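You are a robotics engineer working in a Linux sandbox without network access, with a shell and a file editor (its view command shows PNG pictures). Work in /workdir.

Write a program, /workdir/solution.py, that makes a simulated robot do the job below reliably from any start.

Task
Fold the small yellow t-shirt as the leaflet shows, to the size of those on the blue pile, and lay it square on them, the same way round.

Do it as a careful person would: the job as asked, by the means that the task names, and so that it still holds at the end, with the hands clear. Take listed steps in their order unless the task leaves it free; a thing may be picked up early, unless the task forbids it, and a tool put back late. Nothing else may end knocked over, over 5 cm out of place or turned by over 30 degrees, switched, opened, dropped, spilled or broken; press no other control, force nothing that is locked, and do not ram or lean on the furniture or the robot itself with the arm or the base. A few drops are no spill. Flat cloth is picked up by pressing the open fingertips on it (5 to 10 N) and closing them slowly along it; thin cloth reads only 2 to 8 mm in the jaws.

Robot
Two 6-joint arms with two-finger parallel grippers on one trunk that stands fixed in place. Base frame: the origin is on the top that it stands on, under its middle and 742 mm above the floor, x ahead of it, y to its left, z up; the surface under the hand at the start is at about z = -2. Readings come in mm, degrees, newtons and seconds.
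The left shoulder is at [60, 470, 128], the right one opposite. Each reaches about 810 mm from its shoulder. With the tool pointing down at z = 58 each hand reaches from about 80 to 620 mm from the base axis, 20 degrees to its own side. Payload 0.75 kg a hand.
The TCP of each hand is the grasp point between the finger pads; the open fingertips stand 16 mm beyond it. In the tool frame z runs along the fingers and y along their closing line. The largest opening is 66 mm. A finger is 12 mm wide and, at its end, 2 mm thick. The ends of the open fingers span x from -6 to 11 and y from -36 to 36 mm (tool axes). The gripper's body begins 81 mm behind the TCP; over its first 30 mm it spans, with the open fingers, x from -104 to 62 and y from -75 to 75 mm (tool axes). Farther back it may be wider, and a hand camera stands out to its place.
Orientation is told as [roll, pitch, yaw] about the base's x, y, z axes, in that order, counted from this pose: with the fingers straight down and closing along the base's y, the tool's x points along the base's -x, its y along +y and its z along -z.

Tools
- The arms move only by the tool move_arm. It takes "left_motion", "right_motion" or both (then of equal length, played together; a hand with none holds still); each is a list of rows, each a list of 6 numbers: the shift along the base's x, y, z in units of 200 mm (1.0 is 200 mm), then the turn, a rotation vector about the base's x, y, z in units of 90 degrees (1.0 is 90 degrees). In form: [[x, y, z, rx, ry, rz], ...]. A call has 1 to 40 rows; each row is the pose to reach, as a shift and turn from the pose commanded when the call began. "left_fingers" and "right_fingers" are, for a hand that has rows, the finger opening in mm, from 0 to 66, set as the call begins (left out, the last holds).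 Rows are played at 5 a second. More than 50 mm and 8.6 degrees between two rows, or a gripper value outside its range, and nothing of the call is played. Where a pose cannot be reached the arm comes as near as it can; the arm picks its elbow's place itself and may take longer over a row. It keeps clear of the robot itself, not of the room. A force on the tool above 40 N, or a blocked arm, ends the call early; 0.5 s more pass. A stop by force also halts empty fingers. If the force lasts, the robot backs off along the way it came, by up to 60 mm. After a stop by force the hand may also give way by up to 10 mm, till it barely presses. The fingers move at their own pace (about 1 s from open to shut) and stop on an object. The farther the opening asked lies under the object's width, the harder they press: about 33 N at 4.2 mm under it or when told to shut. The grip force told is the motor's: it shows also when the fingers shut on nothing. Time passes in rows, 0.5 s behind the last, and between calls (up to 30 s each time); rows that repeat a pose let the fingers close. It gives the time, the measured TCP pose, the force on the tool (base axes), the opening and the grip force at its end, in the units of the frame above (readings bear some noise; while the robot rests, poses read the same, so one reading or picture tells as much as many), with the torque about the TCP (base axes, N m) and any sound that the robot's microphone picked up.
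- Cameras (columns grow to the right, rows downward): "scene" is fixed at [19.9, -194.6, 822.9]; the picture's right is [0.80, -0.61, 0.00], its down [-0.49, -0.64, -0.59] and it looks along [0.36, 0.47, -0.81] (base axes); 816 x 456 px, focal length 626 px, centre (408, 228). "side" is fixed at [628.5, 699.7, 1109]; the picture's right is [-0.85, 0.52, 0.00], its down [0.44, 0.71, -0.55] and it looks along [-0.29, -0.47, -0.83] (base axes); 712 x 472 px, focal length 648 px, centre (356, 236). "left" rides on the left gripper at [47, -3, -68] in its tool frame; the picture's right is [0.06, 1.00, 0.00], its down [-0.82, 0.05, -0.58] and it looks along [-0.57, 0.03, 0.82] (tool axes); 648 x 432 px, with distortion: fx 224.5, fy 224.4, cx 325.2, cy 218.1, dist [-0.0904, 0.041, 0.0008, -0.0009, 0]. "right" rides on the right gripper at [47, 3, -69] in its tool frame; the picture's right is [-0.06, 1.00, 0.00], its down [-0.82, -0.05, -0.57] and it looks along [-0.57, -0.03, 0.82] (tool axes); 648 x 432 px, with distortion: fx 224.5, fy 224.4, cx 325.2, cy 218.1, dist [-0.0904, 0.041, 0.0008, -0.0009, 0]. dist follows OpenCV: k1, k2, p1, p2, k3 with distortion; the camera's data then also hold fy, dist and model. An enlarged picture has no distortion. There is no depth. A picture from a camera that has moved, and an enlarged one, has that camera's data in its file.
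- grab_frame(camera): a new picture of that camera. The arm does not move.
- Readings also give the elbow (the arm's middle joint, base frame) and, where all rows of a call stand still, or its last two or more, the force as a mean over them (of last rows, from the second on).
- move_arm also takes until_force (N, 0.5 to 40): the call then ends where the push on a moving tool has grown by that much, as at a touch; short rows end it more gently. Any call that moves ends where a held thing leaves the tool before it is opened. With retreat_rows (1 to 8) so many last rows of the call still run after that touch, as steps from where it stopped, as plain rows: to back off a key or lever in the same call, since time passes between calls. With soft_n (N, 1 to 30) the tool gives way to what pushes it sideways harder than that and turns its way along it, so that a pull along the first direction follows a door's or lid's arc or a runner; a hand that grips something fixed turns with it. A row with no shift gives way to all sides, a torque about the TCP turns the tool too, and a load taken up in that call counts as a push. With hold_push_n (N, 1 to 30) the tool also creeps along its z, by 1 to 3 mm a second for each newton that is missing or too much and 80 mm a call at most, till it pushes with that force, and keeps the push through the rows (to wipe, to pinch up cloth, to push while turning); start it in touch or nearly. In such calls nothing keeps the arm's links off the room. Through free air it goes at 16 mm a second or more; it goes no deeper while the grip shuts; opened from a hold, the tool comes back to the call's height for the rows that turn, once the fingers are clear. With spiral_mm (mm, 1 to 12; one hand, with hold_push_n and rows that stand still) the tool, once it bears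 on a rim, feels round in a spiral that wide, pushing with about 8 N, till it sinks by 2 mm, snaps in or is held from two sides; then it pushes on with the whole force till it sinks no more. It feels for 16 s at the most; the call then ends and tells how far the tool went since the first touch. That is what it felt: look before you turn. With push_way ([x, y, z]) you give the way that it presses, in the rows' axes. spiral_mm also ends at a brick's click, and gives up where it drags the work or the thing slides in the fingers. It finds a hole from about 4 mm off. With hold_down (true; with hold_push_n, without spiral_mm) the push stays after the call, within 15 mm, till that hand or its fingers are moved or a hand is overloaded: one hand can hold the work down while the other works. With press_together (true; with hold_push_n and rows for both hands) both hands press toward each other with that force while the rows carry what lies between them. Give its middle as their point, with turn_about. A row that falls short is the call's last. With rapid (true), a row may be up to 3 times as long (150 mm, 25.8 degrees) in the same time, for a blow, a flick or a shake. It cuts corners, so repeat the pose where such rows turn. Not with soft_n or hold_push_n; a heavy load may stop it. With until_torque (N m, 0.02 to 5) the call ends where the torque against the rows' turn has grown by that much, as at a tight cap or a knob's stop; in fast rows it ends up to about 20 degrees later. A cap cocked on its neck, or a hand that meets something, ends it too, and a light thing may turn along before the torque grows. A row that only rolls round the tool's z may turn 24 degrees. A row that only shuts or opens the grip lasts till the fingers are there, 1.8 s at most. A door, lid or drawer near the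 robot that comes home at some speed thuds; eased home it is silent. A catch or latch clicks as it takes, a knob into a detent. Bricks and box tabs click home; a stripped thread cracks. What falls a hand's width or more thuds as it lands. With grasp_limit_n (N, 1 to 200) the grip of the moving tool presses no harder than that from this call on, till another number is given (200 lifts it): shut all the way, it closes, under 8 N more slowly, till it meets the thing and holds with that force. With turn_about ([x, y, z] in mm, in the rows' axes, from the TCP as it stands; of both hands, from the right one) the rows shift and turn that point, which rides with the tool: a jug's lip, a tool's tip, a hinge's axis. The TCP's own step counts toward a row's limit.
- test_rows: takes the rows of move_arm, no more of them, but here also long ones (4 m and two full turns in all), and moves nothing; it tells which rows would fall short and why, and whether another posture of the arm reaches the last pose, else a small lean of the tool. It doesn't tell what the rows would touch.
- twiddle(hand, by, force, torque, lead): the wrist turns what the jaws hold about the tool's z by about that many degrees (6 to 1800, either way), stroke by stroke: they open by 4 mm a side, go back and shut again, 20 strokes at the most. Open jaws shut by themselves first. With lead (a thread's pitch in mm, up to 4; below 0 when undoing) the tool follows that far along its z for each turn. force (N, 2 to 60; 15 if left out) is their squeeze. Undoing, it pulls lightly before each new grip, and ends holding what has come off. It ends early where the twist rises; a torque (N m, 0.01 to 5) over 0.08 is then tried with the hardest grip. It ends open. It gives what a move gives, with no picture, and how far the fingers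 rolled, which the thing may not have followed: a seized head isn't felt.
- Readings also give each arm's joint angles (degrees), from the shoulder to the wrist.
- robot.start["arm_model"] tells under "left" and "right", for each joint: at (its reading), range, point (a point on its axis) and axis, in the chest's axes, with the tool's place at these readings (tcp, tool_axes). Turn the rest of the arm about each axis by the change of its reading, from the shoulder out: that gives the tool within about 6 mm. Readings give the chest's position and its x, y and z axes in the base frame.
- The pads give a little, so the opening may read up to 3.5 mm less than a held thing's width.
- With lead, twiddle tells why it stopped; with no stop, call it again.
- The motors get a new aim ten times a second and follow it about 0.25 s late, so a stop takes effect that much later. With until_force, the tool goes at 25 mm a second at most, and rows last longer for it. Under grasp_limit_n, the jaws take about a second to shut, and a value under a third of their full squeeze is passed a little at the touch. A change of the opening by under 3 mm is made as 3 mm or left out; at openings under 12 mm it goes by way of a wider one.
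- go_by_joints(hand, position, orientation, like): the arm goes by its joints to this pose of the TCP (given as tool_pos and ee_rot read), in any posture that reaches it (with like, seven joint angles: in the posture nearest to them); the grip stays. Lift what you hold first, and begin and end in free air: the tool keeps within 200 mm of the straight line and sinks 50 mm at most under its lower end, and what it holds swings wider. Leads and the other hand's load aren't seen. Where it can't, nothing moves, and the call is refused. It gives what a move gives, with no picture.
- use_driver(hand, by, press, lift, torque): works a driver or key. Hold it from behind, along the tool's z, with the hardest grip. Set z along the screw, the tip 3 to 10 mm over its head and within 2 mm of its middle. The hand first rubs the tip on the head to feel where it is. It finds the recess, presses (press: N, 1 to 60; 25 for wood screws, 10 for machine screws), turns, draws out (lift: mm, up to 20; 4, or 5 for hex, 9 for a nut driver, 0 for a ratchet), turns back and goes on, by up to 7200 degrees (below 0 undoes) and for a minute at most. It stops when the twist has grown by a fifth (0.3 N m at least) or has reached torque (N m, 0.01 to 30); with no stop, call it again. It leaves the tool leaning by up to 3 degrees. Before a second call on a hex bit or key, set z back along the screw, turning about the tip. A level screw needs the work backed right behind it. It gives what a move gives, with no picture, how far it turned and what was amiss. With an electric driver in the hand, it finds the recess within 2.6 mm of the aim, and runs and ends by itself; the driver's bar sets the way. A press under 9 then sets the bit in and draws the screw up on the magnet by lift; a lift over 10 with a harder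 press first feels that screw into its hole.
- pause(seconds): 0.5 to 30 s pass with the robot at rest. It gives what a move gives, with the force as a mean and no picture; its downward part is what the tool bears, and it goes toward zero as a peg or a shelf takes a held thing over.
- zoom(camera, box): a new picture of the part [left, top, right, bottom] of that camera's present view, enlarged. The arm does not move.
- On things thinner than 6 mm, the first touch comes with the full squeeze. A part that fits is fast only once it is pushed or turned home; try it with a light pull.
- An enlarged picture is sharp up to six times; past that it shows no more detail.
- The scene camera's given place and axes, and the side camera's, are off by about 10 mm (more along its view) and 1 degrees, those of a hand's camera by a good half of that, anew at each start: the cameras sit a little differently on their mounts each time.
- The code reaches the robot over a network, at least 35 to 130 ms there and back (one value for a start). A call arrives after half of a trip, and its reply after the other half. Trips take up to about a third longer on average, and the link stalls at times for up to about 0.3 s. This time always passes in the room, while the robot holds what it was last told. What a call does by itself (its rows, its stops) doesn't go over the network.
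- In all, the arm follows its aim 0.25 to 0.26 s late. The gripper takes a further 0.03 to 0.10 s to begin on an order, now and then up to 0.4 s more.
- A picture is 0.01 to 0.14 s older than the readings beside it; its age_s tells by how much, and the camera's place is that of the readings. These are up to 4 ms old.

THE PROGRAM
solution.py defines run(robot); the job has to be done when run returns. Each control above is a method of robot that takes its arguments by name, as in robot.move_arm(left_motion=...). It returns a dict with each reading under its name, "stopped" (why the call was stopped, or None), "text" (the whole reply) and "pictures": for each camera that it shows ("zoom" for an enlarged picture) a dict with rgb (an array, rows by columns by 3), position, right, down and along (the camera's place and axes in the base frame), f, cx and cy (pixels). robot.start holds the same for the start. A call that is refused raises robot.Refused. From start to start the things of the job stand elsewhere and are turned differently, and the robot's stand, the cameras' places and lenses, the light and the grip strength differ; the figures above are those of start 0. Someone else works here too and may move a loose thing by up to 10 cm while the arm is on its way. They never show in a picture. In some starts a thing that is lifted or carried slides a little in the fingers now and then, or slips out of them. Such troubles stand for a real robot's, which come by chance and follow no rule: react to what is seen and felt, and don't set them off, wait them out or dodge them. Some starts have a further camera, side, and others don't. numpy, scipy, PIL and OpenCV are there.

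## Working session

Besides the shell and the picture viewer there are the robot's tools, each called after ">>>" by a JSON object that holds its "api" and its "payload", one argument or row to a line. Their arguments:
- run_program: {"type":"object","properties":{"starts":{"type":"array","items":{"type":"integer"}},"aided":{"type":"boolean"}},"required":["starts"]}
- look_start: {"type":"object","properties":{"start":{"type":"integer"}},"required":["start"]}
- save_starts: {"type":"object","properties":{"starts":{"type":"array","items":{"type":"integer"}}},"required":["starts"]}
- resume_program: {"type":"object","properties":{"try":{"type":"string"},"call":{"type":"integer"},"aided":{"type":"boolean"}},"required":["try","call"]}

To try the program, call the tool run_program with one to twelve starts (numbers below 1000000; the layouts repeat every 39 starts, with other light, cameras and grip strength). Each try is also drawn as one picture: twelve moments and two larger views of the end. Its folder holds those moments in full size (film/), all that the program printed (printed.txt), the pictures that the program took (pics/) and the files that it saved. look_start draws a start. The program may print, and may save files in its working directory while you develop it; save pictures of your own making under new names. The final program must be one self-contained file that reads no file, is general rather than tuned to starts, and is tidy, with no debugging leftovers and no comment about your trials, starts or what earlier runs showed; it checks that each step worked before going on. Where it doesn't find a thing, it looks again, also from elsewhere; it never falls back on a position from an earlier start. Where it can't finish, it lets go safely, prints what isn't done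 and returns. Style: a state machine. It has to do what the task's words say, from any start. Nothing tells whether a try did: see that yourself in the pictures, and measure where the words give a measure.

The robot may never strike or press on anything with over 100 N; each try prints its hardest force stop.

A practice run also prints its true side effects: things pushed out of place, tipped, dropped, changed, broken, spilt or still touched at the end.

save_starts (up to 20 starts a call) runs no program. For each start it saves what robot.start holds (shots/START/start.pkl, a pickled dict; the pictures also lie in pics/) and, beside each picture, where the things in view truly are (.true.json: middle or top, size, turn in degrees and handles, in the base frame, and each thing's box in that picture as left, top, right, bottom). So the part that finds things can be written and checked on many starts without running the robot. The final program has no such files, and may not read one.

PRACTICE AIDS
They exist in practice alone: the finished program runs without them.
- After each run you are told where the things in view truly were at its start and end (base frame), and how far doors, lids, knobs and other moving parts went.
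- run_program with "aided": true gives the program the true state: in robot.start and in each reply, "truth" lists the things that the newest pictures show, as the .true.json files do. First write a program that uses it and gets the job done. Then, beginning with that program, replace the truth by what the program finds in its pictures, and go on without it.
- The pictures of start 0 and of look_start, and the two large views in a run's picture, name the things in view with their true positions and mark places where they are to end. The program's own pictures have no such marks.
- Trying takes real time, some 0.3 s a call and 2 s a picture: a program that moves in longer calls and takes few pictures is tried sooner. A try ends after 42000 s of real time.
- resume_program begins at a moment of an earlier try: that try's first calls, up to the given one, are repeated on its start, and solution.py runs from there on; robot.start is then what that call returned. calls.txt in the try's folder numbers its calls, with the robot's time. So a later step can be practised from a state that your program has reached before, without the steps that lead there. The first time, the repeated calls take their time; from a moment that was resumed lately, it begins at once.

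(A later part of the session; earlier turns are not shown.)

```bash
cd /workdir; cat src/45_plan.py src/50_arms.py
```

```text
# ---------------------------------------------------------------- planning the hands' ways

class Trouble(Exception):
    """A step did not go as planned."""


class NoWay(Trouble):
    """The arms cannot do this without leaving their reach or touching something."""


Box = namedtuple("Box", "middle axes half")
ROBOT_PARTS = [Box(np.array([0, 0, 40.0]), spin(2, angle), (48, 22, 50))
               for angle in np.arange(4) * np.pi / 4]
ROBOT_PARTS += [Box(np.array([-307, 0, 403.0]), spin(1, -0.29), (232, 36, 400))]
ROBOT_PARTS += [Box(np.array([0, 472 * side, 0]), np.eye(3), (160, 110, 18)) for side in (1, -1)]
ROBOT_PARTS += [Box(np.array([0, 472 * side, 0]), np.eye(3), (135, 88, 160)) for side in (1, -1)]

# A stop on a hand's way: the fingertips' place, the yaw wanted there (up to half turns), how much
# that yaw matters, whether both fingertips have to touch, the lean wanted (a level vector), and the
# slope of what they touch (a level vector, uphill).
Stop = namedtuple("Stop", "point yaw strict level lean slope", defaults=(1.0, False, (0.0, 0.0), (0.0, 0.0)))

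TURNS, LEANS, LEAN_WAYS = np.array(
    [(yaw * DEG, lean * DEG, way) for yaw in range(0, 360, 15)
     for lean in (0, 10, 20, 28, 36, 44, 54, 66, 80, 95) for way in range(6 if lean else 1)]).T


def box_distance(box, points):
    outside = abs((points - box.middle) @ box.axes) - box.half
    return norm(np.maximum(outside, 0)) + np.minimum(outside.max(-1), 0)


def joint_room(q):
    """How far the joints are from their limits, and the elbow from sticking out over the robot's side."""
    elbow_in = 0.2 + np.sin(q[..., 1]) * abs(np.sin(q[..., 0]))
    return np.minimum(np.minimum(q - JOINT_LOW, JOINT_HIGH - q).min(-1), elbow_in)


def crowding(gap):
    return np.maximum(0, 1 - gap / 22) ** 2 + 50 * (gap < 2)


class Planner:
    """Chooses the tools' axes along the fingertips' ways, clear of the room and of each other."""

    def __init__(self):
        self.table, self.things = 0.0, {}

    def clearance(self, hand, balls):
        balls, radii = balls[..., :-4, :], RADII[:-4]
        soft = balls[..., 2] - self.table + 8
        hard = np.full(soft.shape, np.inf)
        low, high = balls.reshape(-1, 3).min(0), balls.reshape(-1, 3).max(0)
        for name, box in [*enumerate(ROBOT_PARTS), *self.things.items()]:
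            if box_distance(box, (low + high) / 2) > norm(high - low) / 2 + 70:
                continue
            if name == "pile":
                soft = np.minimum(soft, box_distance(box, balls))
            else:
                hard = np.minimum(hard, box_distance(box, balls))
        soft[..., :2] += 25
        return (np.minimum(soft, hard) - radii).min(-1)

    def choices(self, hand, stop, opening, most=220):
        """The joints, balls, costs and half turns of the best postures at a stop."""
        yaw, outward = stop.yaw + TURNS, azimuth(hand, stop.point)
        toward = np.choose(LEAN_WAYS.astype(int), 
                           [yaw, yaw + np.pi, outward, outward + 0.7, outward - 0.7, bearing(stop.lean)])
        axes = turn(at_height(-normal(stop.slope), 0.0)) @ tool_axes(yaw, LEANS, toward)
        q = inverse(hand, stop.point, axes)
        room = joint_room(q)
        if stop.level:
            above = inverse(hand, stop.point + 50 * UP, axes)
            usable = (LEAN_WAYS < 2) & (LEANS < 45 * DEG) & (abs(above - q).max(-1) < 0.8)
            room = np.where(usable, np.minimum(room, joint_room(above)), -1)
        cost = (stop.strict * (wrap(2 * TURNS) / 2) ** 2 + 0.6 * norm((LEANS * heading(toward)).T - stop.lean) ** 2
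                + np.maximum(0, 1 - room / 0.12) ** 2 + 0.03 * q[:, 3] ** 2)
        best = np.flatnonzero(room > 0)
        best = best[np.argsort(cost[best])[:2 * most]]
        if len(best) == 0:
            raise NoWay("out of the %s hand's reach" % hand)
        balls = body(hand, q[best], opening)
        cost = cost[best] + crowding(self.clearance(hand, balls))
        kept = np.argsort(cost)[:most]
        return q[best[kept]], balls[kept], cost[kept], np.cos(TURNS[best[kept]] + 0.01) < 0

    @staticmethod
    def cheapest(choices, others, start):
        """The cost, joints and balls of the smoothest cheap chain through the choices."""
        total, before, trail = np.zeros(1), None if start is None else start[None], []
        for k, (q, balls, cost, half_turn) in enumerate(choices):
            if others is not None:
                cost = cost + crowding(gap_between(balls, others[k]))
            change = total[None] + (0 if before is None else ((q[:, None] - before) ** 2).sum(-1) ** 1.5)
            if k:
                change = change + 4 * (half_turn[:, None] != choices[k - 1][3])
            trail.append(np.broadcast_to(change.argmin(1), len(q)))
            total, before = cost + change.min(1), q
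        picks = [total.argmin()]
        for back in trail[:0:-1]:
            picks.insert(0, back[picks[0]])
        return total.min(), *(np.array([c[part][k] for c, k in zip(choices, picks)]) for part in (0, 1))

    def plan(self, ways, starts, standing, opening=40.0):
        """Joint paths through the stops of one or both hands, and their cost for each stop.

        starts holds the joints of hands that go on from where they are; standing those of a hand at rest.
        """
        choices = {hand: [self.choices(hand, stop, opening) for stop in way] for hand, way in ways.items()}
        best = (np.inf, None)
        for first in ways:
            second, count = OTHER[first], len(ways[first])
            others = [body(second, standing[second], OPEN)] * count if second in standing else None
            paths, costs = {}, {}
            for hand in [first, second, first] if second in ways else [first]:
                costs[hand], paths[hand], others = self.cheapest(choices[hand], others, starts.get(hand))
            best = min(best, (sum(costs.values()), paths), key=lambda found: found[0])
        if best[0] > 50 + count or count > 1 and self.gaps(
                {**{hand: np.array([q] * count) for hand, q in standing.items()}, **best[1]}, opening, 0).min() < -9:
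            raise NoWay("no room for the hands")
        return best[1], best[0] / count

    def gaps(self, paths, opening, sag):
        """The least gaps along the paths: between the arms, and between each arm and the room."""
        balls = {hand: body(hand, np.linspace(path[:-1], path[1:], 10), opening) for hand, path in paths.items()}
        return np.array([gap_between(*balls.values()).min()]
                        + [self.clearance(hand, balls[hand] - sag * UP).min() for hand in HANDS])

    def free_way(self, start, end):
        """Joint paths for both hands from start to end on which they touch nothing."""
        def gaps(paths):
            return self.gaps(paths, OPEN, 25)

        def raised(q):
            return np.r_[q[0], max(q[1] - 0.35, -1.0), q[2:]]

        def drawn_in(q):
            return np.r_[q[0], -0.6, 1.7, q[3:]]

        def swung_ahead(q):
            return raised(np.r_[0.6 * q[0], q[1:]])

        def detours(a, b):
            if a is b:
                return [[a] * 4]
            return [np.linspace(a, b, 4), [a, raised(a), raised(b), b], [a, a, a, b], [a, b, b, b],
                    [a, drawn_in(a), drawn_in(b), b], [a, swung_ahead(a), swung_ahead(b), b]]

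        wanted = np.minimum(14, np.minimum(*(gaps({hand: np.array([q[hand]] * 2) for hand in HANDS})
                                             for q in (start, end))) - 3)
        options = sorted(itertools.product(*(enumerate(detours(start[hand], end[hand])) for hand in HANDS)),
                         key=lambda pair: pair[0][0] + pair[1][0])
        for pair in options:
            paths = {hand: np.array(path) for hand, (_, path) in zip(HANDS, pair)}
            if (gaps(paths) >= wanted).all():
                return paths
        raise NoWay("no free way")

# ---------------------------------------------------------------- moving the arms

def in_rows(paths, step, swing):
    """Poses along the hands' joint paths of equal length, no farther apart than step and swing."""
    rows = {hand: [] for hand in paths}
    for k in range(1, max(map(len, paths.values()))):
        for count in itertools.count(2):
            parts = {hand: forward(hand, np.linspace(path[k - 1], path[k], count))
                     for hand, path in paths.items()}
            if all(norm(np.diff(points, axis=0)).max() <= step
                   and norm(turn_between(axes[:-1], axes[1:])).max() <= swing
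                   for points, axes in parts.values()):
                break
        for hand, (points, axes) in parts.items():
            rows[hand] += zip(points[1:], axes[1:])
    return rows


class Arms:
    """Moves the hands to true poses, allowing for the offsets of the joints' readings."""

    def __init__(self, robot):
        self.robot, self.reply = robot, robot.start
        self.errors = {hand: np.zeros(len(ERROR_SPREAD)) for hand in HANDS}
        self.command = {hand: read_pose(self.reply, hand) for hand in HANDS}

    def joints(self, hand):
        return inverse(hand, *self.command[hand]) + self.errors[hand][:6]

    def aim(self, hand):
        return forward(hand, self.joints(hand))

    def pose(self, hand):
        return forward(hand, inverse(hand, *read_pose(self.reply, hand)) + self.errors[hand][:6])

    def force(self, hand):
        return np.array(self.reply[hand + "_ft_force"])

    def opening(self, hand):
        return self.reply[hand + "_gripper_width"]

    def play(self, paths, fingers=None, step=45.0, **options):
        """Plays a joint path for each hand named; returns None, or why it ended early."""
        rapid = step > 48
        paths = {hand: np.array([self.joints(hand), *path]) - self.errors[hand][:6]
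                 for hand, path in paths.items()}
        rows = in_rows(paths, step, (20 if rapid else 8.3) * DEG)
        if rapid:
            options["rapid"] = True
        for hand in rows:
            width = fingers.get(hand) if isinstance(fingers, dict) else fingers
            if width is not None:
                options[hand + "_fingers"] = float(width)
        for begin in range(0, max(map(len, rows.values())), 40):
            for hand, path in rows.items():
                point, axes = self.command[hand]
                options[hand + "_motion"] = [
                    np.r_[(p - point - TCP_TO_TIP * (a - axes)[:, 2]) / 200,
                          turn_between(axes, a) / (90 * DEG)].tolist()
                    for p, a in path[begin:begin + 40]]
            self.reply = self.robot.move_arm(**options)
            fault, short = self.reply["stopped"], "out of reach" in self.reply["text"]
            for hand, path in rows.items():
                wanted, reached = path[:begin + 40][-1], read_pose(self.reply, hand)
                astray = norm(reached[0] - wanted[0]) > (30 if short else 50)
                self.command[hand] = reached if short or astray or self.reply["stopped"] else wanted
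                if astray:
                    fault = fault or "the %s hand did not get there" % hand
            if fault:
                return fault
        return None

    def pressed(self, hand, depth):
        """After the hand has crept to a force: its command lies about this far beyond where it stands."""
        point, axes = self.command[hand]
        beyond = (point - read_pose(self.reply, hand)[0]) @ axes[:, 2]
        self.command[hand] = point + (depth - beyond) * axes[:, 2], axes

    def view(self, hand):
        view = View(hand, self.robot.grab_frame(camera=hand)["pictures"][hand], self.reply)
        view.correct(self.errors[hand])
        return view
```

```bash
cd /workdir; cat src/70_hands.py src/75_places.py
```

```text
# ---------------------------------------------------------------- what the hands can do

def shifted(hand, q, shift):
    point, axes = forward(hand, q)
    return np.clip(inverse(hand, point + shift, axes), JOINT_LOW, JOINT_HIGH)


def parked(hand):
    return inverse(hand, np.array([280, SIDE[hand] * 420, 260.0]), tool_axes(-SIDE[hand] * 0.3))


def looking(hand, target, distance, yaw):
    """Joints with which the hand's camera has the target in the middle of its clear view."""
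    for lean in sorted(np.arange(-30, 60, 3) * DEG, key=abs):
        axes = tool_axes(yaw, lean, azimuth(hand, target))
        q = inverse(hand, target - axes @ ([47, 0, -84] + distance * np.array([-0.14, 0, 0.99])), axes)
        if joint_room(q) > 0.08:
            return q
    raise NoWay("the camera cannot be brought there")


def give(hand, point):
    """How far the soft arm has to aim beyond a surface to press on it with about 8 N."""
    return norm(point[:2] - SHOULDER[hand][:2]) / 48


def between(first, last, count):
    return np.linspace(first, last, count + 1)[1:]


class Hands:
    """Travels, looks, pinches cloth, carries it and lets it go."""

    def __init__(self, robot):
        self.arms, self.planner = Arms(robot), Planner()
        self.holding, self.level, self.fingers, self.white = set(), {}, {}, {}

    def joints(self):
        return {hand: self.arms.joints(hand) for hand in HANDS}

    def tips(self, hand):
        return self.arms.pose(hand)[0]

    def ridge(self, hand):
        """The bearing of the ridge of cloth between the jaws."""
        return bearing(self.arms.aim(hand)[1][:, 1]) - np.pi / 2

    def go(self, paths, fingers=None, **options):
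        """Plays joint paths; returns whether they ended at the force asked for."""
        fault = self.arms.play(paths, fingers, **options)
        if fault and ("until_force" not in options or "left the tool" in fault or "reach" in fault):
            raise Trouble(fault)
        for hand in self.holding:
            if self.arms.opening(hand) < 0.5:
                raise Trouble("the %s hand holds nothing" % hand)
        return bool(fault)

    def nudge(self, shifts, fingers=None, **options):
        return self.go({hand: [shifted(hand, self.arms.joints(hand), shift)]
                        for hand, shift in shifts.items()}, fingers, **options)

    def travel(self, ways, fingers=None):
        """Takes empty hands through free air to the first joints of their ways, and on along these."""
        start = self.joints()
        paths = self.planner.free_way(start, {**start, **{hand: way[0] for hand, way in ways.items()}})
        self.go({hand: [*paths[hand][1:], *way[1:]] for hand, way in ways.items()}, fingers, step=90)

    def plan_on(self, ways):
        now = self.joints()
        return self.planner.plan(ways, now, {hand: now[hand] for hand in HANDS if hand not in ways})[0]

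    def plan_anew(self, ways, opening):
        return self.planner.plan(ways, {}, {hand: parked(hand) for hand in HANDS if hand not in ways}, opening)

    def view(self, hand):
        view = self.arms.view(hand)
        view.clear, view.white = ~grown(self.fingers[hand], 4), self.white[hand]
        return view

    def hover(self, postures, opening):
        """Brings hands above these postures, parks an idle one, and gives what each lags by."""
        ways = {hand: [parked(hand)] * 2 for hand in HANDS if hand not in self.holding}
        ways.update({hand: [shifted(hand, q, height * UP) for height in (80, 35)] for hand, q in postures.items()})
        self.travel(ways, dict.fromkeys(postures, opening))
        return {hand: (forward(hand, q)[0] - self.tips(hand)) * [1, 1, 0] for hand, q in postures.items()}

    def press(self, postures, opening):
        """Sets the open fingertips down at these postures till they press with 5 N or a little more."""
        lag = self.hover(postures, opening)
        depth = {hand: give(hand, self.tips(hand)) for hand in postures}
        self.go({hand: [shifted(hand, q, lag[hand] + z * UP) for z in (18, 8, 2, -0.6 * depth[hand])]
                 for hand, q in postures.items()})
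        for _ in range(16):
            light = [hand for hand in postures if self.arms.force(hand)[2] < 5]
            if not light:
                return
            self.nudge({hand: -(1 + 0.3 * depth[hand]) * UP for hand in light})
        raise Trouble("the fingers feel nothing under them")

    def pinch(self, paths, opening, inward):
        """Pinches up cloth at the beginning of the paths, or farther inward; gives the rest of the paths."""
        empty = list(paths)
        for deeper in (0, 11, 24):
            self.press({hand: shifted(hand, paths[hand][0], at_height(deeper * inward[hand], 0.0))
                        for hand in empty}, opening)
            if self.arms.play({hand: [self.arms.joints(hand)] for hand in empty}, 0, hold_push_n=5):
                self.nudge(dict.fromkeys(empty, 0), 0)
            else:
                for hand in empty:
                    self.arms.pressed(hand, give(hand, self.tips(hand)))
            self.holding |= {hand for hand in empty if self.arms.opening(hand) >= 0.7}
            empty = [hand for hand in empty if hand not in self.holding]
            if not empty:
                return {hand: path[1:] for hand, path in paths.items()}
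            self.nudge(dict.fromkeys(empty, 45 * UP))
        self.nudge(dict.fromkeys(paths, 15 * UP))
        self.let_go(paths)
        raise Trouble("the pinch caught nothing")

    def wipe(self, paths, opening):
        """Presses the fingertips down and keeps them pressed along the paths."""
        self.press({hand: path[0] for hand, path in paths.items()}, opening)
        beyond = {hand: self.arms.aim(hand)[0] - forward(hand, path[0])[0] for hand, path in paths.items()}
        self.go({hand: [shifted(hand, q, beyond[hand]) for q in path[1:]] for hand, path in paths.items()},
                step=14, hold_push_n=3)
        for hand in paths:
            self.arms.pressed(hand, 0.7 * give(hand, self.tips(hand)))
        self.nudge(dict.fromkeys(paths, 60 * UP))

    def settle(self, goals):
        """Makes up for what the soft arms have fallen short of these places by."""
        misses = {hand: (goal - self.tips(hand)) * [1, 1, 0.6] for hand, goal in goals.items()}
        if max(map(norm, misses.values())) > 3:
            self.nudge(misses)

    def let_go(self, hands, opening=30.0, away=(0.0, 0.0)):
        self.holding -= set(hands)
        self.nudge(dict.fromkeys(hands, 0), opening)
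        self.go({hand: [shifted(hand, self.arms.joints(hand), at_height(away, rise) - 6 * self.arms.aim(hand)[1][:, 2])
                        for rise in (15, 60)] for hand in hands})

    def middle(self):
        return (self.tips("left") + self.tips("right"))[:2] / 2

    def gap(self):
        return norm((self.tips("left") - self.tips("right"))[:2])

    def draw_apart(self, postures):
        """Goes toward these postures till the cloth between the hands is taut."""
        for _ in range(3):
            if not self.go({hand: [q] for hand, q in postures.items()}, step=12, until_force=5.5):
                return
            apart = unit(self.tips("left") - self.tips("right"))
            self.nudge({hand: SIDE[hand] * 6 * apart for hand in HANDS})
            if (self.arms.force("right") - self.arms.force("left")) @ apart > 9:
                return


# ---------------------------------------------------------------- where there is room for the shirt

# A place for the shirt: the frame at the middle of the edge that the hands hold, pointing into the
# cloth, the sign of v on the left hand's side, and how awkward the place is.
Place = namedtuple("Place", "frame left cost")
ROOM = Grid((-200, -700), (700, 700), 4.0)


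def both_sides(half):
    half = np.atleast_2d(half)
    return np.r_[half, half * [1, -1]]


def free_room(boxes, table):
    """For each cell of the room's map, how far it is from where the boxes stand on the table."""
    points = at_height(ROOM.xy, table + 6)
    distance = np.minimum.reduce([box_distance(box, points) for box in boxes])
    return np.maximum(distance, 0) - ROOM.cell * ndimage.distance_transform_edt(distance <= 0)


class Places:
    """Weighs all the ways in which the shirt could lie on the table."""

    def __init__(self, planner, far_edge):
        self.origins = Grid((0, -280), (530, 290), 12.0).xy.reshape(-1, 1, 2)
        plates = [box for box in ROBOT_PARTS if box.half[2] < 20]
        tall = [box for box in ROBOT_PARTS if box.half[2] >= 20] + list(planner.things.values())
        self.tall = np.minimum(free_room(tall, planner.table), ROOM.xy[..., 0] + 80)
        self.low = np.minimum(free_room(plates, planner.table), far_edge - ROOM.xy[..., 0])

    def best(self, body, sleeves, pinches, held, angles=np.arange(0, 360, 7.5) * DEG):
        """Places from good to bad, for a shirt with these rims and places to pinch and to hold high."""
        places, body = [], np.concatenate([body, *(body[::2] * [1, share] for share in (0.15, 0.45, 0.72))])
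        for angle in angles:
            turned = Frame((0, 0), angle)

            def short(field, points, margin):
                cells = np.clip((self.origins + turned.place(points) - ROOM.low) / ROOM.cell + 0.5,
                                0, np.subtract(ROOM.shape, 1)).astype(int)
                return np.maximum(0, margin - field[cells[..., 0], cells[..., 1]].min(1))

            def stretch(left, points, near, far):
                reach = np.concatenate([
                    norm(self.origins + turned.place(np.multiply(points, [1, left * SIDE[hand]]))
                         - SHOULDER[hand][:2]) for hand in HANDS], 1)
                return np.maximum(0, near - reach.min(1)) + np.maximum(0, reach.max(1) - far) / 2

            cost = ((short(self.tall, both_sides(body), 18) / 16) ** 2
                    + (short(self.tall, both_sides(sleeves), 10) / 30) ** 2
                    + (short(self.low, both_sides(body), 0) / 60) ** 2
                    + (short(self.tall, both_sides(pinches), 36) / 12) ** 2
                    + (short(self.low, both_sides(pinches), 35) / 20) ** 2)
            for left in (1, -1):
                if left * turned.across[1] < -0.01:
                    continue
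                total = (cost + 0.5 * turned.across[0] ** 2 + (stretch(left, pinches, 195, 630) / 40) ** 2
                         + (stretch(left, held, 220, 620) / 35) ** 2 + (self.origins[:, 0, 1] / 700) ** 2)
                k = total.argmin()
                places.append(Place(Frame(self.origins[k, 0], angle), left, total[k]))
        return sorted(places, key=lambda place: place.cost)

    def for_rope(self):
        rim = along_polyline([(-100, 0), (-100, 235), (0, 270), (100, 235), (100, 0)], 25)
        return self.best(rim, rim[:1], [(-40, 235), (40, 235)], [(0, 0)])

    def for_spread(self, collar_far):
        """The free edge comes to lie where the hem is wanted, so that the shirt need not be turned over by its hem."""
        body = along_polyline([(-15, 0), (-15, 180), (320, 180), (320, 0)], 25)
        return self.best(body, [(0, 255), (60, 225)], [(0, 235), (295, 148)], [(300, 235)],
                         (np.arange(-45, 46, 5) + (180 if collar_far else 0)) * DEG)

    def for_flat(self, collar_far):
        body = along_polyline([(0, 0), *HALF_BODY, (SHIRT_LENGTH, 0)], 25)
        return self.best(body, along_polyline(SLEEVE, 25), [(8, 145), (8, 60), (325, 195)], [(SHIRT_LENGTH, 145)],
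                         (np.arange(-30, 31, 5) + (0 if collar_far else 180)) * DEG)

    def nearer(self, hem, side, cuff):
        """Where to slide a shirt with this side folded in, for that side's hand to reach the hem and the other side."""
        hand = "left" if side * hem.across[1] > 0 else "right"
        rim = along_polyline([(0, -100), (0, 92), (390, 92), (SHIRT_LENGTH, 45), (SHIRT_LENGTH, -45), (360, -150)], 15)

        def cost(frame):
            way = np.linspace(hem.place(rim * [1, side]), frame.place(rim * [1, side]), 5)
            room = ROOM.sample(self.tall, way).min(1)
            reach = norm(frame.place([(8, side * 60), (30, -side * 147), cuff]) - SHOULDER[hand][:2])
            return ((max(0, reach[0] - 630, reach[1:].min() - 630) / 40) ** 2
                    + (max(0, min(22, room[0]) - room.min()) / 8) ** 2 + (max(0, 22 - room[-1]) / 12) ** 2
                    + np.sqrt(norm(way[-1] - way[0]).max() / 150) + (wrap(frame.angle - hem.angle) / 0.4) ** 2)

        middle = np.array([200, 0])
        return min((Frame(Frame(hem.place(middle + [slant * far, side * far]), hem.angle + twist).place(-middle),
                          hem.angle + twist) for far in range(0, 230, 8) for slant in np.linspace(-0.6, 0.6, 13)
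                    for twist in np.linspace(-1, 1, 7) * far / 450), key=cost)

    def clear_of_things(self, packet, length):
        """Where to slide a packet, backward, so that there is room for the hands beyond its collar end."""
        frames = [Frame(packet.place((-far, 0)), packet.angle) for far in (0, *range(40, 190, 10))]
        return min(frames, key=lambda frame: max(0, 45 - ROOM.sample(
            self.tall, frame.place(both_sides([(length + 75, 0), (length + 75, 65)]))).min()))
```

```bash
cd /workdir; sed -n 1,330p src/80_job.py
```

```text
# ---------------------------------------------------------------- the job

# The left hand's poses for the first look (the right's are mirrored): place, yaw, lean and its bearing.
FIRST_LOOKS = [((230, 250, 380), 0, 0, 0), ((290, 230, 330), 70, 10, 0), ((185, 235, 330), -60, 3, 0),
               ((220, 170, 280), -110, 10, 0), ((200, 200, 300), 0, 18, 90), ((170, 190, 280), 110, 10, 0),
               ((200, 190, 200), 30, 20, 0), ((230, 190, 300), 0, -12, 0)]
MOST_ROUNDS = 12

Sight = namedtuple("Sight", "cloth image views")
Grasp = namedtuple("Grasp", "point ridge")

# Laying the shirt down with two hands: the fingers' opening for the pinch, the widest gap between the
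# hands, how far the shirt hangs down, how much of it is trailed out flat, and the fingers' lean at the end.
Lay = namedtuple("Lay", "opening gap hang trail lean")
SPREAD, FLAT = Lay(36, 470, 310, 310, 0.0), Lay(32, 298, 410, 415, 0.4)

# A fold: the fingers' opening, the arc's rise as a share of its radius, the length that the round
# crease takes up, and the height at which the fingers let go.
Fold = namedtuple("Fold", "opening rise allowance height")


def first_possible(attempt, options):
    """What the attempt gives for the first of the options that the arms can do."""
    for option in options:
        try:
            return attempt(option)
        except NoWay:
            continue
    raise NoWay("the arms can do it in none of the ways")


def abreast(middle, across, gap, z, ridges, strict, lean=(0.0, 0.0)):
    """Stops for two hands that hold an edge between them; across is the bearing from right to left."""
    return {hand: Stop(at_height(middle + SIDE[hand] * gap / 2 * heading(across), z),
                       ridges[hand] + across, strict, False, lean) for hand in HANDS}


def by_hand(stops):
    return {hand: [pair[hand] for pair in stops] for hand in stops[0]}


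def leftward(v):
    """The bearing of the line from the right hand to the left, counted so that it passes through +y."""
    return np.pi / 2 + wrap(bearing(v) - np.pi / 2)


class Job:
    """The state machine. Each state is a method that does one step, checks it and names the next state."""

    def __init__(self, robot):
        self.robot, self.hands = robot, Hands(robot)
        self.planner, self.arms = self.hands.planner, self.hands.arms
        self.leaflet = self.leaflet_home = self.pile = self.sight = self.hem = None
        self.pile_top, self.far_edge, self.rounds = 0.0, 600.0, 0
        self.room, self.places = None, {}
        self.last_held, self.last_lay, self.tail, self.folded = [], None, None, []
        self.undone = "the shirt is not spread out"

    def run(self):
        state = self.look_around
        while state:
            try:
                state = state()
            except (Trouble, self.robot.Refused) as trouble:
                state = self.recover(state, trouble)

    # ------------------------------------------------------------ getting to know the table

    def look_from(self, looks, take):
        views = []
        for point, yaw, lean, toward in looks:
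            ways = {}
            for hand in HANDS:
                place = np.multiply(point, [1, SIDE[hand], 1])
                outward = azimuth(hand, place)
                axes = tool_axes(outward + SIDE[hand] * yaw * DEG, lean * DEG, outward + SIDE[hand] * toward * DEG)
                ways[hand] = [inverse(hand, place, axes)]
            self.hands.go(ways, OPEN, step=80)
            views += [take(hand) for hand in HANDS]
        return views

    def look_around(self):
        """Calibrates the hands' cameras, and finds the leaflet, the pile and the table."""
        hands = self.hands
        views = self.look_from(FIRST_LOOKS, self.arms.view)
        for hand in HANDS:
            own = [view for view in views if view.hand == hand]
            hands.fingers[hand], hands.white[hand] = finger_mask(own), table_white(own)
            for view in own:
                view.clear, view.white = ~grown(hands.fingers[hand], 3), hands.white[hand]
        errors, points = calibrate(views, hands.fingers)
        if len(points) < 50:
            raise Trouble("the pictures do not agree")
        self.arms.errors = errors
        for view in views:
            view.correct(errors[view.hand])
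        self.pile = find_pile(views, 30.0)
        self.pile_top = self.pile and height_of(self.pile, points)
        if self.pile_top is None:
            raise Trouble("the pile is not found")
        self.set_leaflet(find_leaflet(points, 0.0))
        self.look_at_pile()
        self.feel_table(is_yellow(mosaic(views, ROOM, 10.0)))
        self.set_leaflet(find_leaflet(points, self.planner.table))
        if self.leaflet is None:
            self.far_edge = find_far_edge(views, self.planner.table)
        return self.make_room

    def set_leaflet(self, frame):
        """Without a leaflet ahead, the hands keep out of the unseen room behind the robot."""
        self.leaflet = frame
        self.planner.things["leaflet"] = (leaflet_box(frame, self.planner.table) if frame else
                                          Box(np.array([-300, 0, 120]), np.eye(3), (200, 400, 150)))

    def look_at_pile(self):
        for _ in range(3):
            view = self.view_of_pile()
            pile = find_pile([view], self.pile_top) or find_pile(self.look_from(FIRST_LOOKS[:4], self.hands.view),
                                                                 self.pile_top)
            if pile is None:
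                continue
            moved, self.pile = norm(pile.frame.origin - self.pile.frame.origin), pile
            self.planner.things["pile"] = pile_box(pile, self.planner.table, self.pile_top + 5)
            if moved < 25 and pile.dent < 15:
                return
        raise Trouble("the pile is not found")

    def view_of_pile(self):
        middle = at_height(self.pile.frame.place((self.pile.length / 2, 0)), self.pile_top)
        nearer = "left" if middle[1] > 0 else "right"

        def view(option):
            hand, distance, quarters = option
            posture = looking(hand, middle, distance, self.pile.frame.angle + quarters * np.pi / 2)
            if self.planner.clearance(hand, body(hand, posture, OPEN)) < 15:
                raise NoWay("no room for the camera")
            self.hands.travel({hand: [posture], OTHER[hand]: [parked(OTHER[hand])]}, OPEN)
            return self.hands.view(hand)

        return first_possible(view, itertools.product((nearer, OTHER[nearer]), (400, 360, 320), (1, -1, 0, 2)))

    def feel_table(self, shirt):
        """Each hand touches the bare table at a free spot."""
        room = Places(self.planner, 370)
        free = np.minimum.reduce([room.tall, room.low + 30, ROOM.cell * ndimage.distance_transform_edt(~shirt) + 30])
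        ways = {}
        for hand in HANDS:
            score = np.minimum(free, 90) - 0.1 * norm(ROOM.xy - [260, SIDE[hand] * 190])
            spot = ROOM.xy.reshape(-1, 2)[np.argmax(score - 100 * (SIDE[hand] * ROOM.xy[..., 1] < 110))]
            ways[hand] = [Stop(at_height(spot, self.pile_top - 30), azimuth(hand, spot), 1.0, True)]
        self.hands.press({hand: path[0] for hand, path in self.hands.plan_anew(ways, 30)[0].items()}, 30)
        self.hands.level = {hand: self.hands.tips(hand)[2] for hand in HANDS}
        self.planner.table = np.mean(list(self.hands.level.values()))
        self.hands.nudge(dict.fromkeys(HANDS, 80 * UP))

    def choose_places(self):
        self.room = Places(self.planner, self.far_edge)
        collar_far = self.pile.frame.along[0] < 0
        self.places = {"rope": self.room.for_rope(), "spread": self.room.for_spread(collar_far),
                       "flat": self.room.for_flat(collar_far)}

    def make_room(self):
        """Sets the leaflet back for the time being if the shirt could not lie flat before it."""
        self.choose_places()
        if self.leaflet:
            now, back = self.leaflet, Frame((520, self.leaflet.origin[1]), 0.0)
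            self.set_leaflet(back)
            gain = self.places["flat"][0].cost - Places(self.planner, self.far_edge).for_flat(False)[0].cost
            self.set_leaflet(now)
            if gain > 0.8:
                self.leaflet_home = self.leaflet_home or now
                self.slide_leaflet(back)
                self.choose_places()
        return self.assess

    def look_at_leaflet(self):
        """The pictures tell its sideways place poorly, so there the hands' feel counts unless it is far off."""
        views = []
        for looks in ([FIRST_LOOKS[4], FIRST_LOOKS[6], FIRST_LOOKS[7]], FIRST_LOOKS[:3]):
            views += self.look_from(looks, self.hands.view)
            frame = find_leaflet(points_in_space(views), self.planner.table)
            if frame:
                sideways = frame.local(self.leaflet.origin)[1]
                return self.set_leaflet(Frame(frame.place((0, sideways * (abs(sideways) < 55))), frame.angle))
        raise Trouble("the leaflet is not found")

    def slide_leaflet(self, goal):
        """Takes the leaflet by its two side edges and slides it there, or as far as it goes lightly."""
        frames = [Frame(x[:2], x[2]) for x in np.linspace([*self.leaflet.origin, self.leaflet.angle],
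                                                          [*goal.origin, goal.angle], 5)]

        def way(hand, dip, skew, roll):
            finger = turn([0, 0, SIDE[hand] * skew]) @ [0, -SIDE[hand] * np.cos(dip), -np.sin(dip)]
            side = roll * unit(np.cross([1, 0, 0], finger))
            tool = np.column_stack([side, np.cross(finger, side), finger])
            path = []
            for frame, back in [(frames[0], 95), *((frame, 0) for frame in frames), (frames[-1], 70)]:
                card = spin(2, frame.angle) @ spin(1, CARD_LEAN)
                point = card @ ([0, SIDE[hand] * (CARD_HALF_WIDTH - 32), 105] - back * finger)
                path.append(inverse(hand, at_height(frame.origin, self.planner.table) + point, card @ tool))
            path = np.array(path)
            gap = self.planner.clearance(hand, body(hand, path[:1], 50)).min()
            return (min(joint_room(path).min(), 0.2) - 0.3 * skew - 0.02 * max(0, 10 - gap)
                    - 0.1 * abs(np.diff(path, axis=0)).max()), path

        paths = {hand: max((way(hand, dip * DEG, skew * DEG, roll) for dip in (22, 32) for skew in (0, 8, 16, 24)
                            for roll in (1, -1)), key=lambda found: found[0])[1] for hand in HANDS}
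        paths = {hand: np.clip(path, JOINT_LOW, JOINT_HIGH) for hand, path in paths.items()}
        self.hands.travel({hand: [shifted(hand, path[0], [-90, 0, 70]), path[0]] for hand, path in paths.items()}, 56)
        try:
            self.hands.go({hand: path[1:2] for hand, path in paths.items()}, step=20)
            self.hands.nudge(dict.fromkeys(HANDS, 0), 0, grasp_limit_n=14)
            held = self.leaflet.local(self.hands.middle())
            self.hands.go({hand: path[2:-1] for hand, path in paths.items()}, step=20, until_force=13)
            angle = bearing(self.hands.tips("left") - self.hands.tips("right")) - np.pi / 2
            self.set_leaflet(Frame(Frame(self.hands.middle(), angle).place(-held), angle))
        finally:
            self.hands.nudge(dict.fromkeys(HANDS, 0), 50, grasp_limit_n=200)
            self.hands.go({hand: [shifted(hand, self.arms.joints(hand), extra - 75 * self.arms.aim(hand)[1][:, 2])
                                  for extra in ([0, 0, 0], [-100, 0, 80])] for hand in HANDS})
        self.hands.travel({hand: [parked(hand)] for hand in HANDS}, OPEN)
        self.look_at_leaflet()

    # ------------------------------------------------------------ spreading the shirt out

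    def look(self, height=4.0):
        """The shirt from above, looked for farther afield if it is not in the middle."""
        views, aside = [], -40 * np.sign(self.pile.frame.origin[1])
        for x, y in ((245, 155), (330, 400), (180, 170)):
            self.hands.travel({hand: [looking(hand, np.array([x, aside + SIDE[hand] * y, 0]), 450,
                                              -SIDE[hand] * np.pi / 2)] for hand in HANDS}, OPEN)
            views += [self.hands.view(hand) for hand in HANDS]
            mask, seen = self.shirt_in(views, self.planner.table + height)
            if mask.sum() > 4000 and ((grown(mask, 3) & ~seen).sum() < 50 or len(views) == 6):
                self.sight = Sight(Outline(MAP, mask), mosaic(views, MAP, self.planner.table + height), views)
                return self.sight.cloth
        raise Trouble("the shirt is not found")

    def shirt_in(self, views, z):
        """The cells of the map that are yellow in all the views that show them well, and those shown."""
        mask, seen = True, False
        for view in views:
            image, clear = view.colours(MAP, z)
            clear &= unit(view.position - at_height(MAP.xy, z))[..., 2] > 0.62
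            mask, seen = mask & (is_yellow(image) | ~clear), seen | clear
        if self.leaflet:
            u, v = np.moveaxis(self.leaflet.local(MAP.xy), -1, 0)
            mask &= (u < 70) | (abs(v) > 1.3 * CARD_HALF_WIDTH)
        return grown(ndimage.binary_fill_holes(grown(largest_part(grown(mask & seen, -1)), 7)), -6), seen

    def print_shows(self, below=np.inf):
        """Whether the print on the chest shows, no farther from the hem than this."""
        inner = grown(self.sight.cloth.mask, -4) & (self.hem.local(MAP.xy)[..., 0] < below)
        foreign = ~is_yellow(self.sight.image) & (self.sight.image[..., 2] > 0.22)
        return grown(inner & foreign, -1).sum() > 25

    def assess(self):
        """Looks at how the shirt lies and chooses the step that opens it further."""
        self.rounds += 1
        if self.rounds > MOST_ROUNDS:
            return self.finish
        self.undone, self.folded = "the shirt is not spread out", []
        cloth = self.look()
        self.hem, likeness = find_hem(cloth)
        if likeness < 0.77 or cloth.area < 85000:
            return self.spread_by_ends if self.far_pairs() else self.string_out
        length = self.hem.local(cloth.rim)[:, 0].max()
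        if self.print_shows(length - 40):
            return self.turn_over
        if self.lies_flat():
            return self.fold_side
        facing = self.hem.along @ self.places["flat"][0].frame.along > 0.2
        return self.lay_by_hem if facing and self.last_lay is not FLAT else self.spread_by_sleeves

    def lies_flat(self):
        cloth = self.sight.cloth
        u, v = self.hem.local(cloth.rim).T
        shoulders = cloth.depth(self.hem.place(both_sides(along_polyline(HALF_BODY[1:], 15))))
        return (u.max() > SHIRT_LENGTH - 15 and shoulders.min() > -25 and min(v.max(), -v.min()) > HALF_HEM + 22)

    def on_cloth(self, hand, grasp, strict=1.0, lean=(0.0, 0.0), thickness=0.0):
        """The stop at which the hand pinches there, on whatever the cloth lies on."""
        z = self.hands.level[hand]
        for box in [self.planner.things["pile"], *(box for box in ROBOT_PARTS if box.half[2] < 20)]:
            if box_distance(box, at_height(grasp.point, box.middle[2])) < 8:
                z = box.middle[2] + box.half[2]
        return Stop(at_height(grasp.point, z + thickness), grasp.ridge, strict, True, lean)

    def pinch(self, paths, opening):
        cloth = self.sight.cloth
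        nearest = {hand: cloth.rim[norm(cloth.rim - forward(hand, path[0])[0][:2]).argmin()]
                   for hand, path in paths.items()}
        return self.hands.pinch(paths, opening, {hand: cloth.inward(point)[0] for hand, point in nearest.items()})

    def corner(self, tip):
        inward = self.sight.cloth.inward(tip)[0]
        return Grasp(tip + 14 * inward, bearing(inward))

    def crowded(self, point):
        return min(200.0, 5 * max(0.0, 22 - ROOM.sample(np.minimum(self.room.tall, self.room.low), point)))

    def sleeve_tips(self):
        """The outermost corners of the sleeves, by the hand on whose side they lie."""
        cloth, hem = self.sight.cloth, self.hem
        sides = {hand: SIDE[hand] * np.sign(hem.across[1]) for hand in HANDS}
        return {hand: self.corner(cloth.farthest(side * hem.across + 0.4 * hem.along, hem.place((300, side * 200)), 130))
                for hand, side in sides.items()}

    def far_pairs(self):
        """Pairs of sharp corners so far apart that they are ends of the shirt, other than those last held."""
        pairs, least = [], 375 if self.last_lay else 410
        corners = [(self.corner(tip), share) for tip, share in self.sight.cloth.tips()]
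        for (a, share_a), (b, share_b) in itertools.permutations(corners, 2):
            span, leftness = norm(a.point - b.point), unit(a.point - b.point)[1]
            again = sum(min(norm(a.point - held), norm(b.point - held)) < 70 for held in self.last_held) == 2
            if span > least and not again and leftness > -0.2:
                cost = 400 * (share_a + share_b) + self.crowded(a.point) + self.crowded(b.point) - span - 20 * leftness
                pairs.append((cost, {"left": a, "right": b}))
        return [pair for _, pair in sorted(pairs, key=lambda found: found[0])]

    def rope_stops(self, hand, start, ridge, place):
        """Lifts the shirt clear from the start and draws it out along the table."""
        side = place.left * SIDE[hand]
        too_far = max(0.0, norm(place.frame.place((0, -270 * side)) - SHOULDER[hand][:2]) - 630)
        top = at_height(place.frame.place((0, (too_far - 270) * side)), 535)
        end = at_height(place.frame.place((0, (too_far + 265) * side)), 40)
        self.last_held, self.last_lay, self.tail = [], None, top[:2]
        return [Stop(point, ridge, 0.02) for point in [*between(start, top, 7), top, *between(top, end, 9)]]
```

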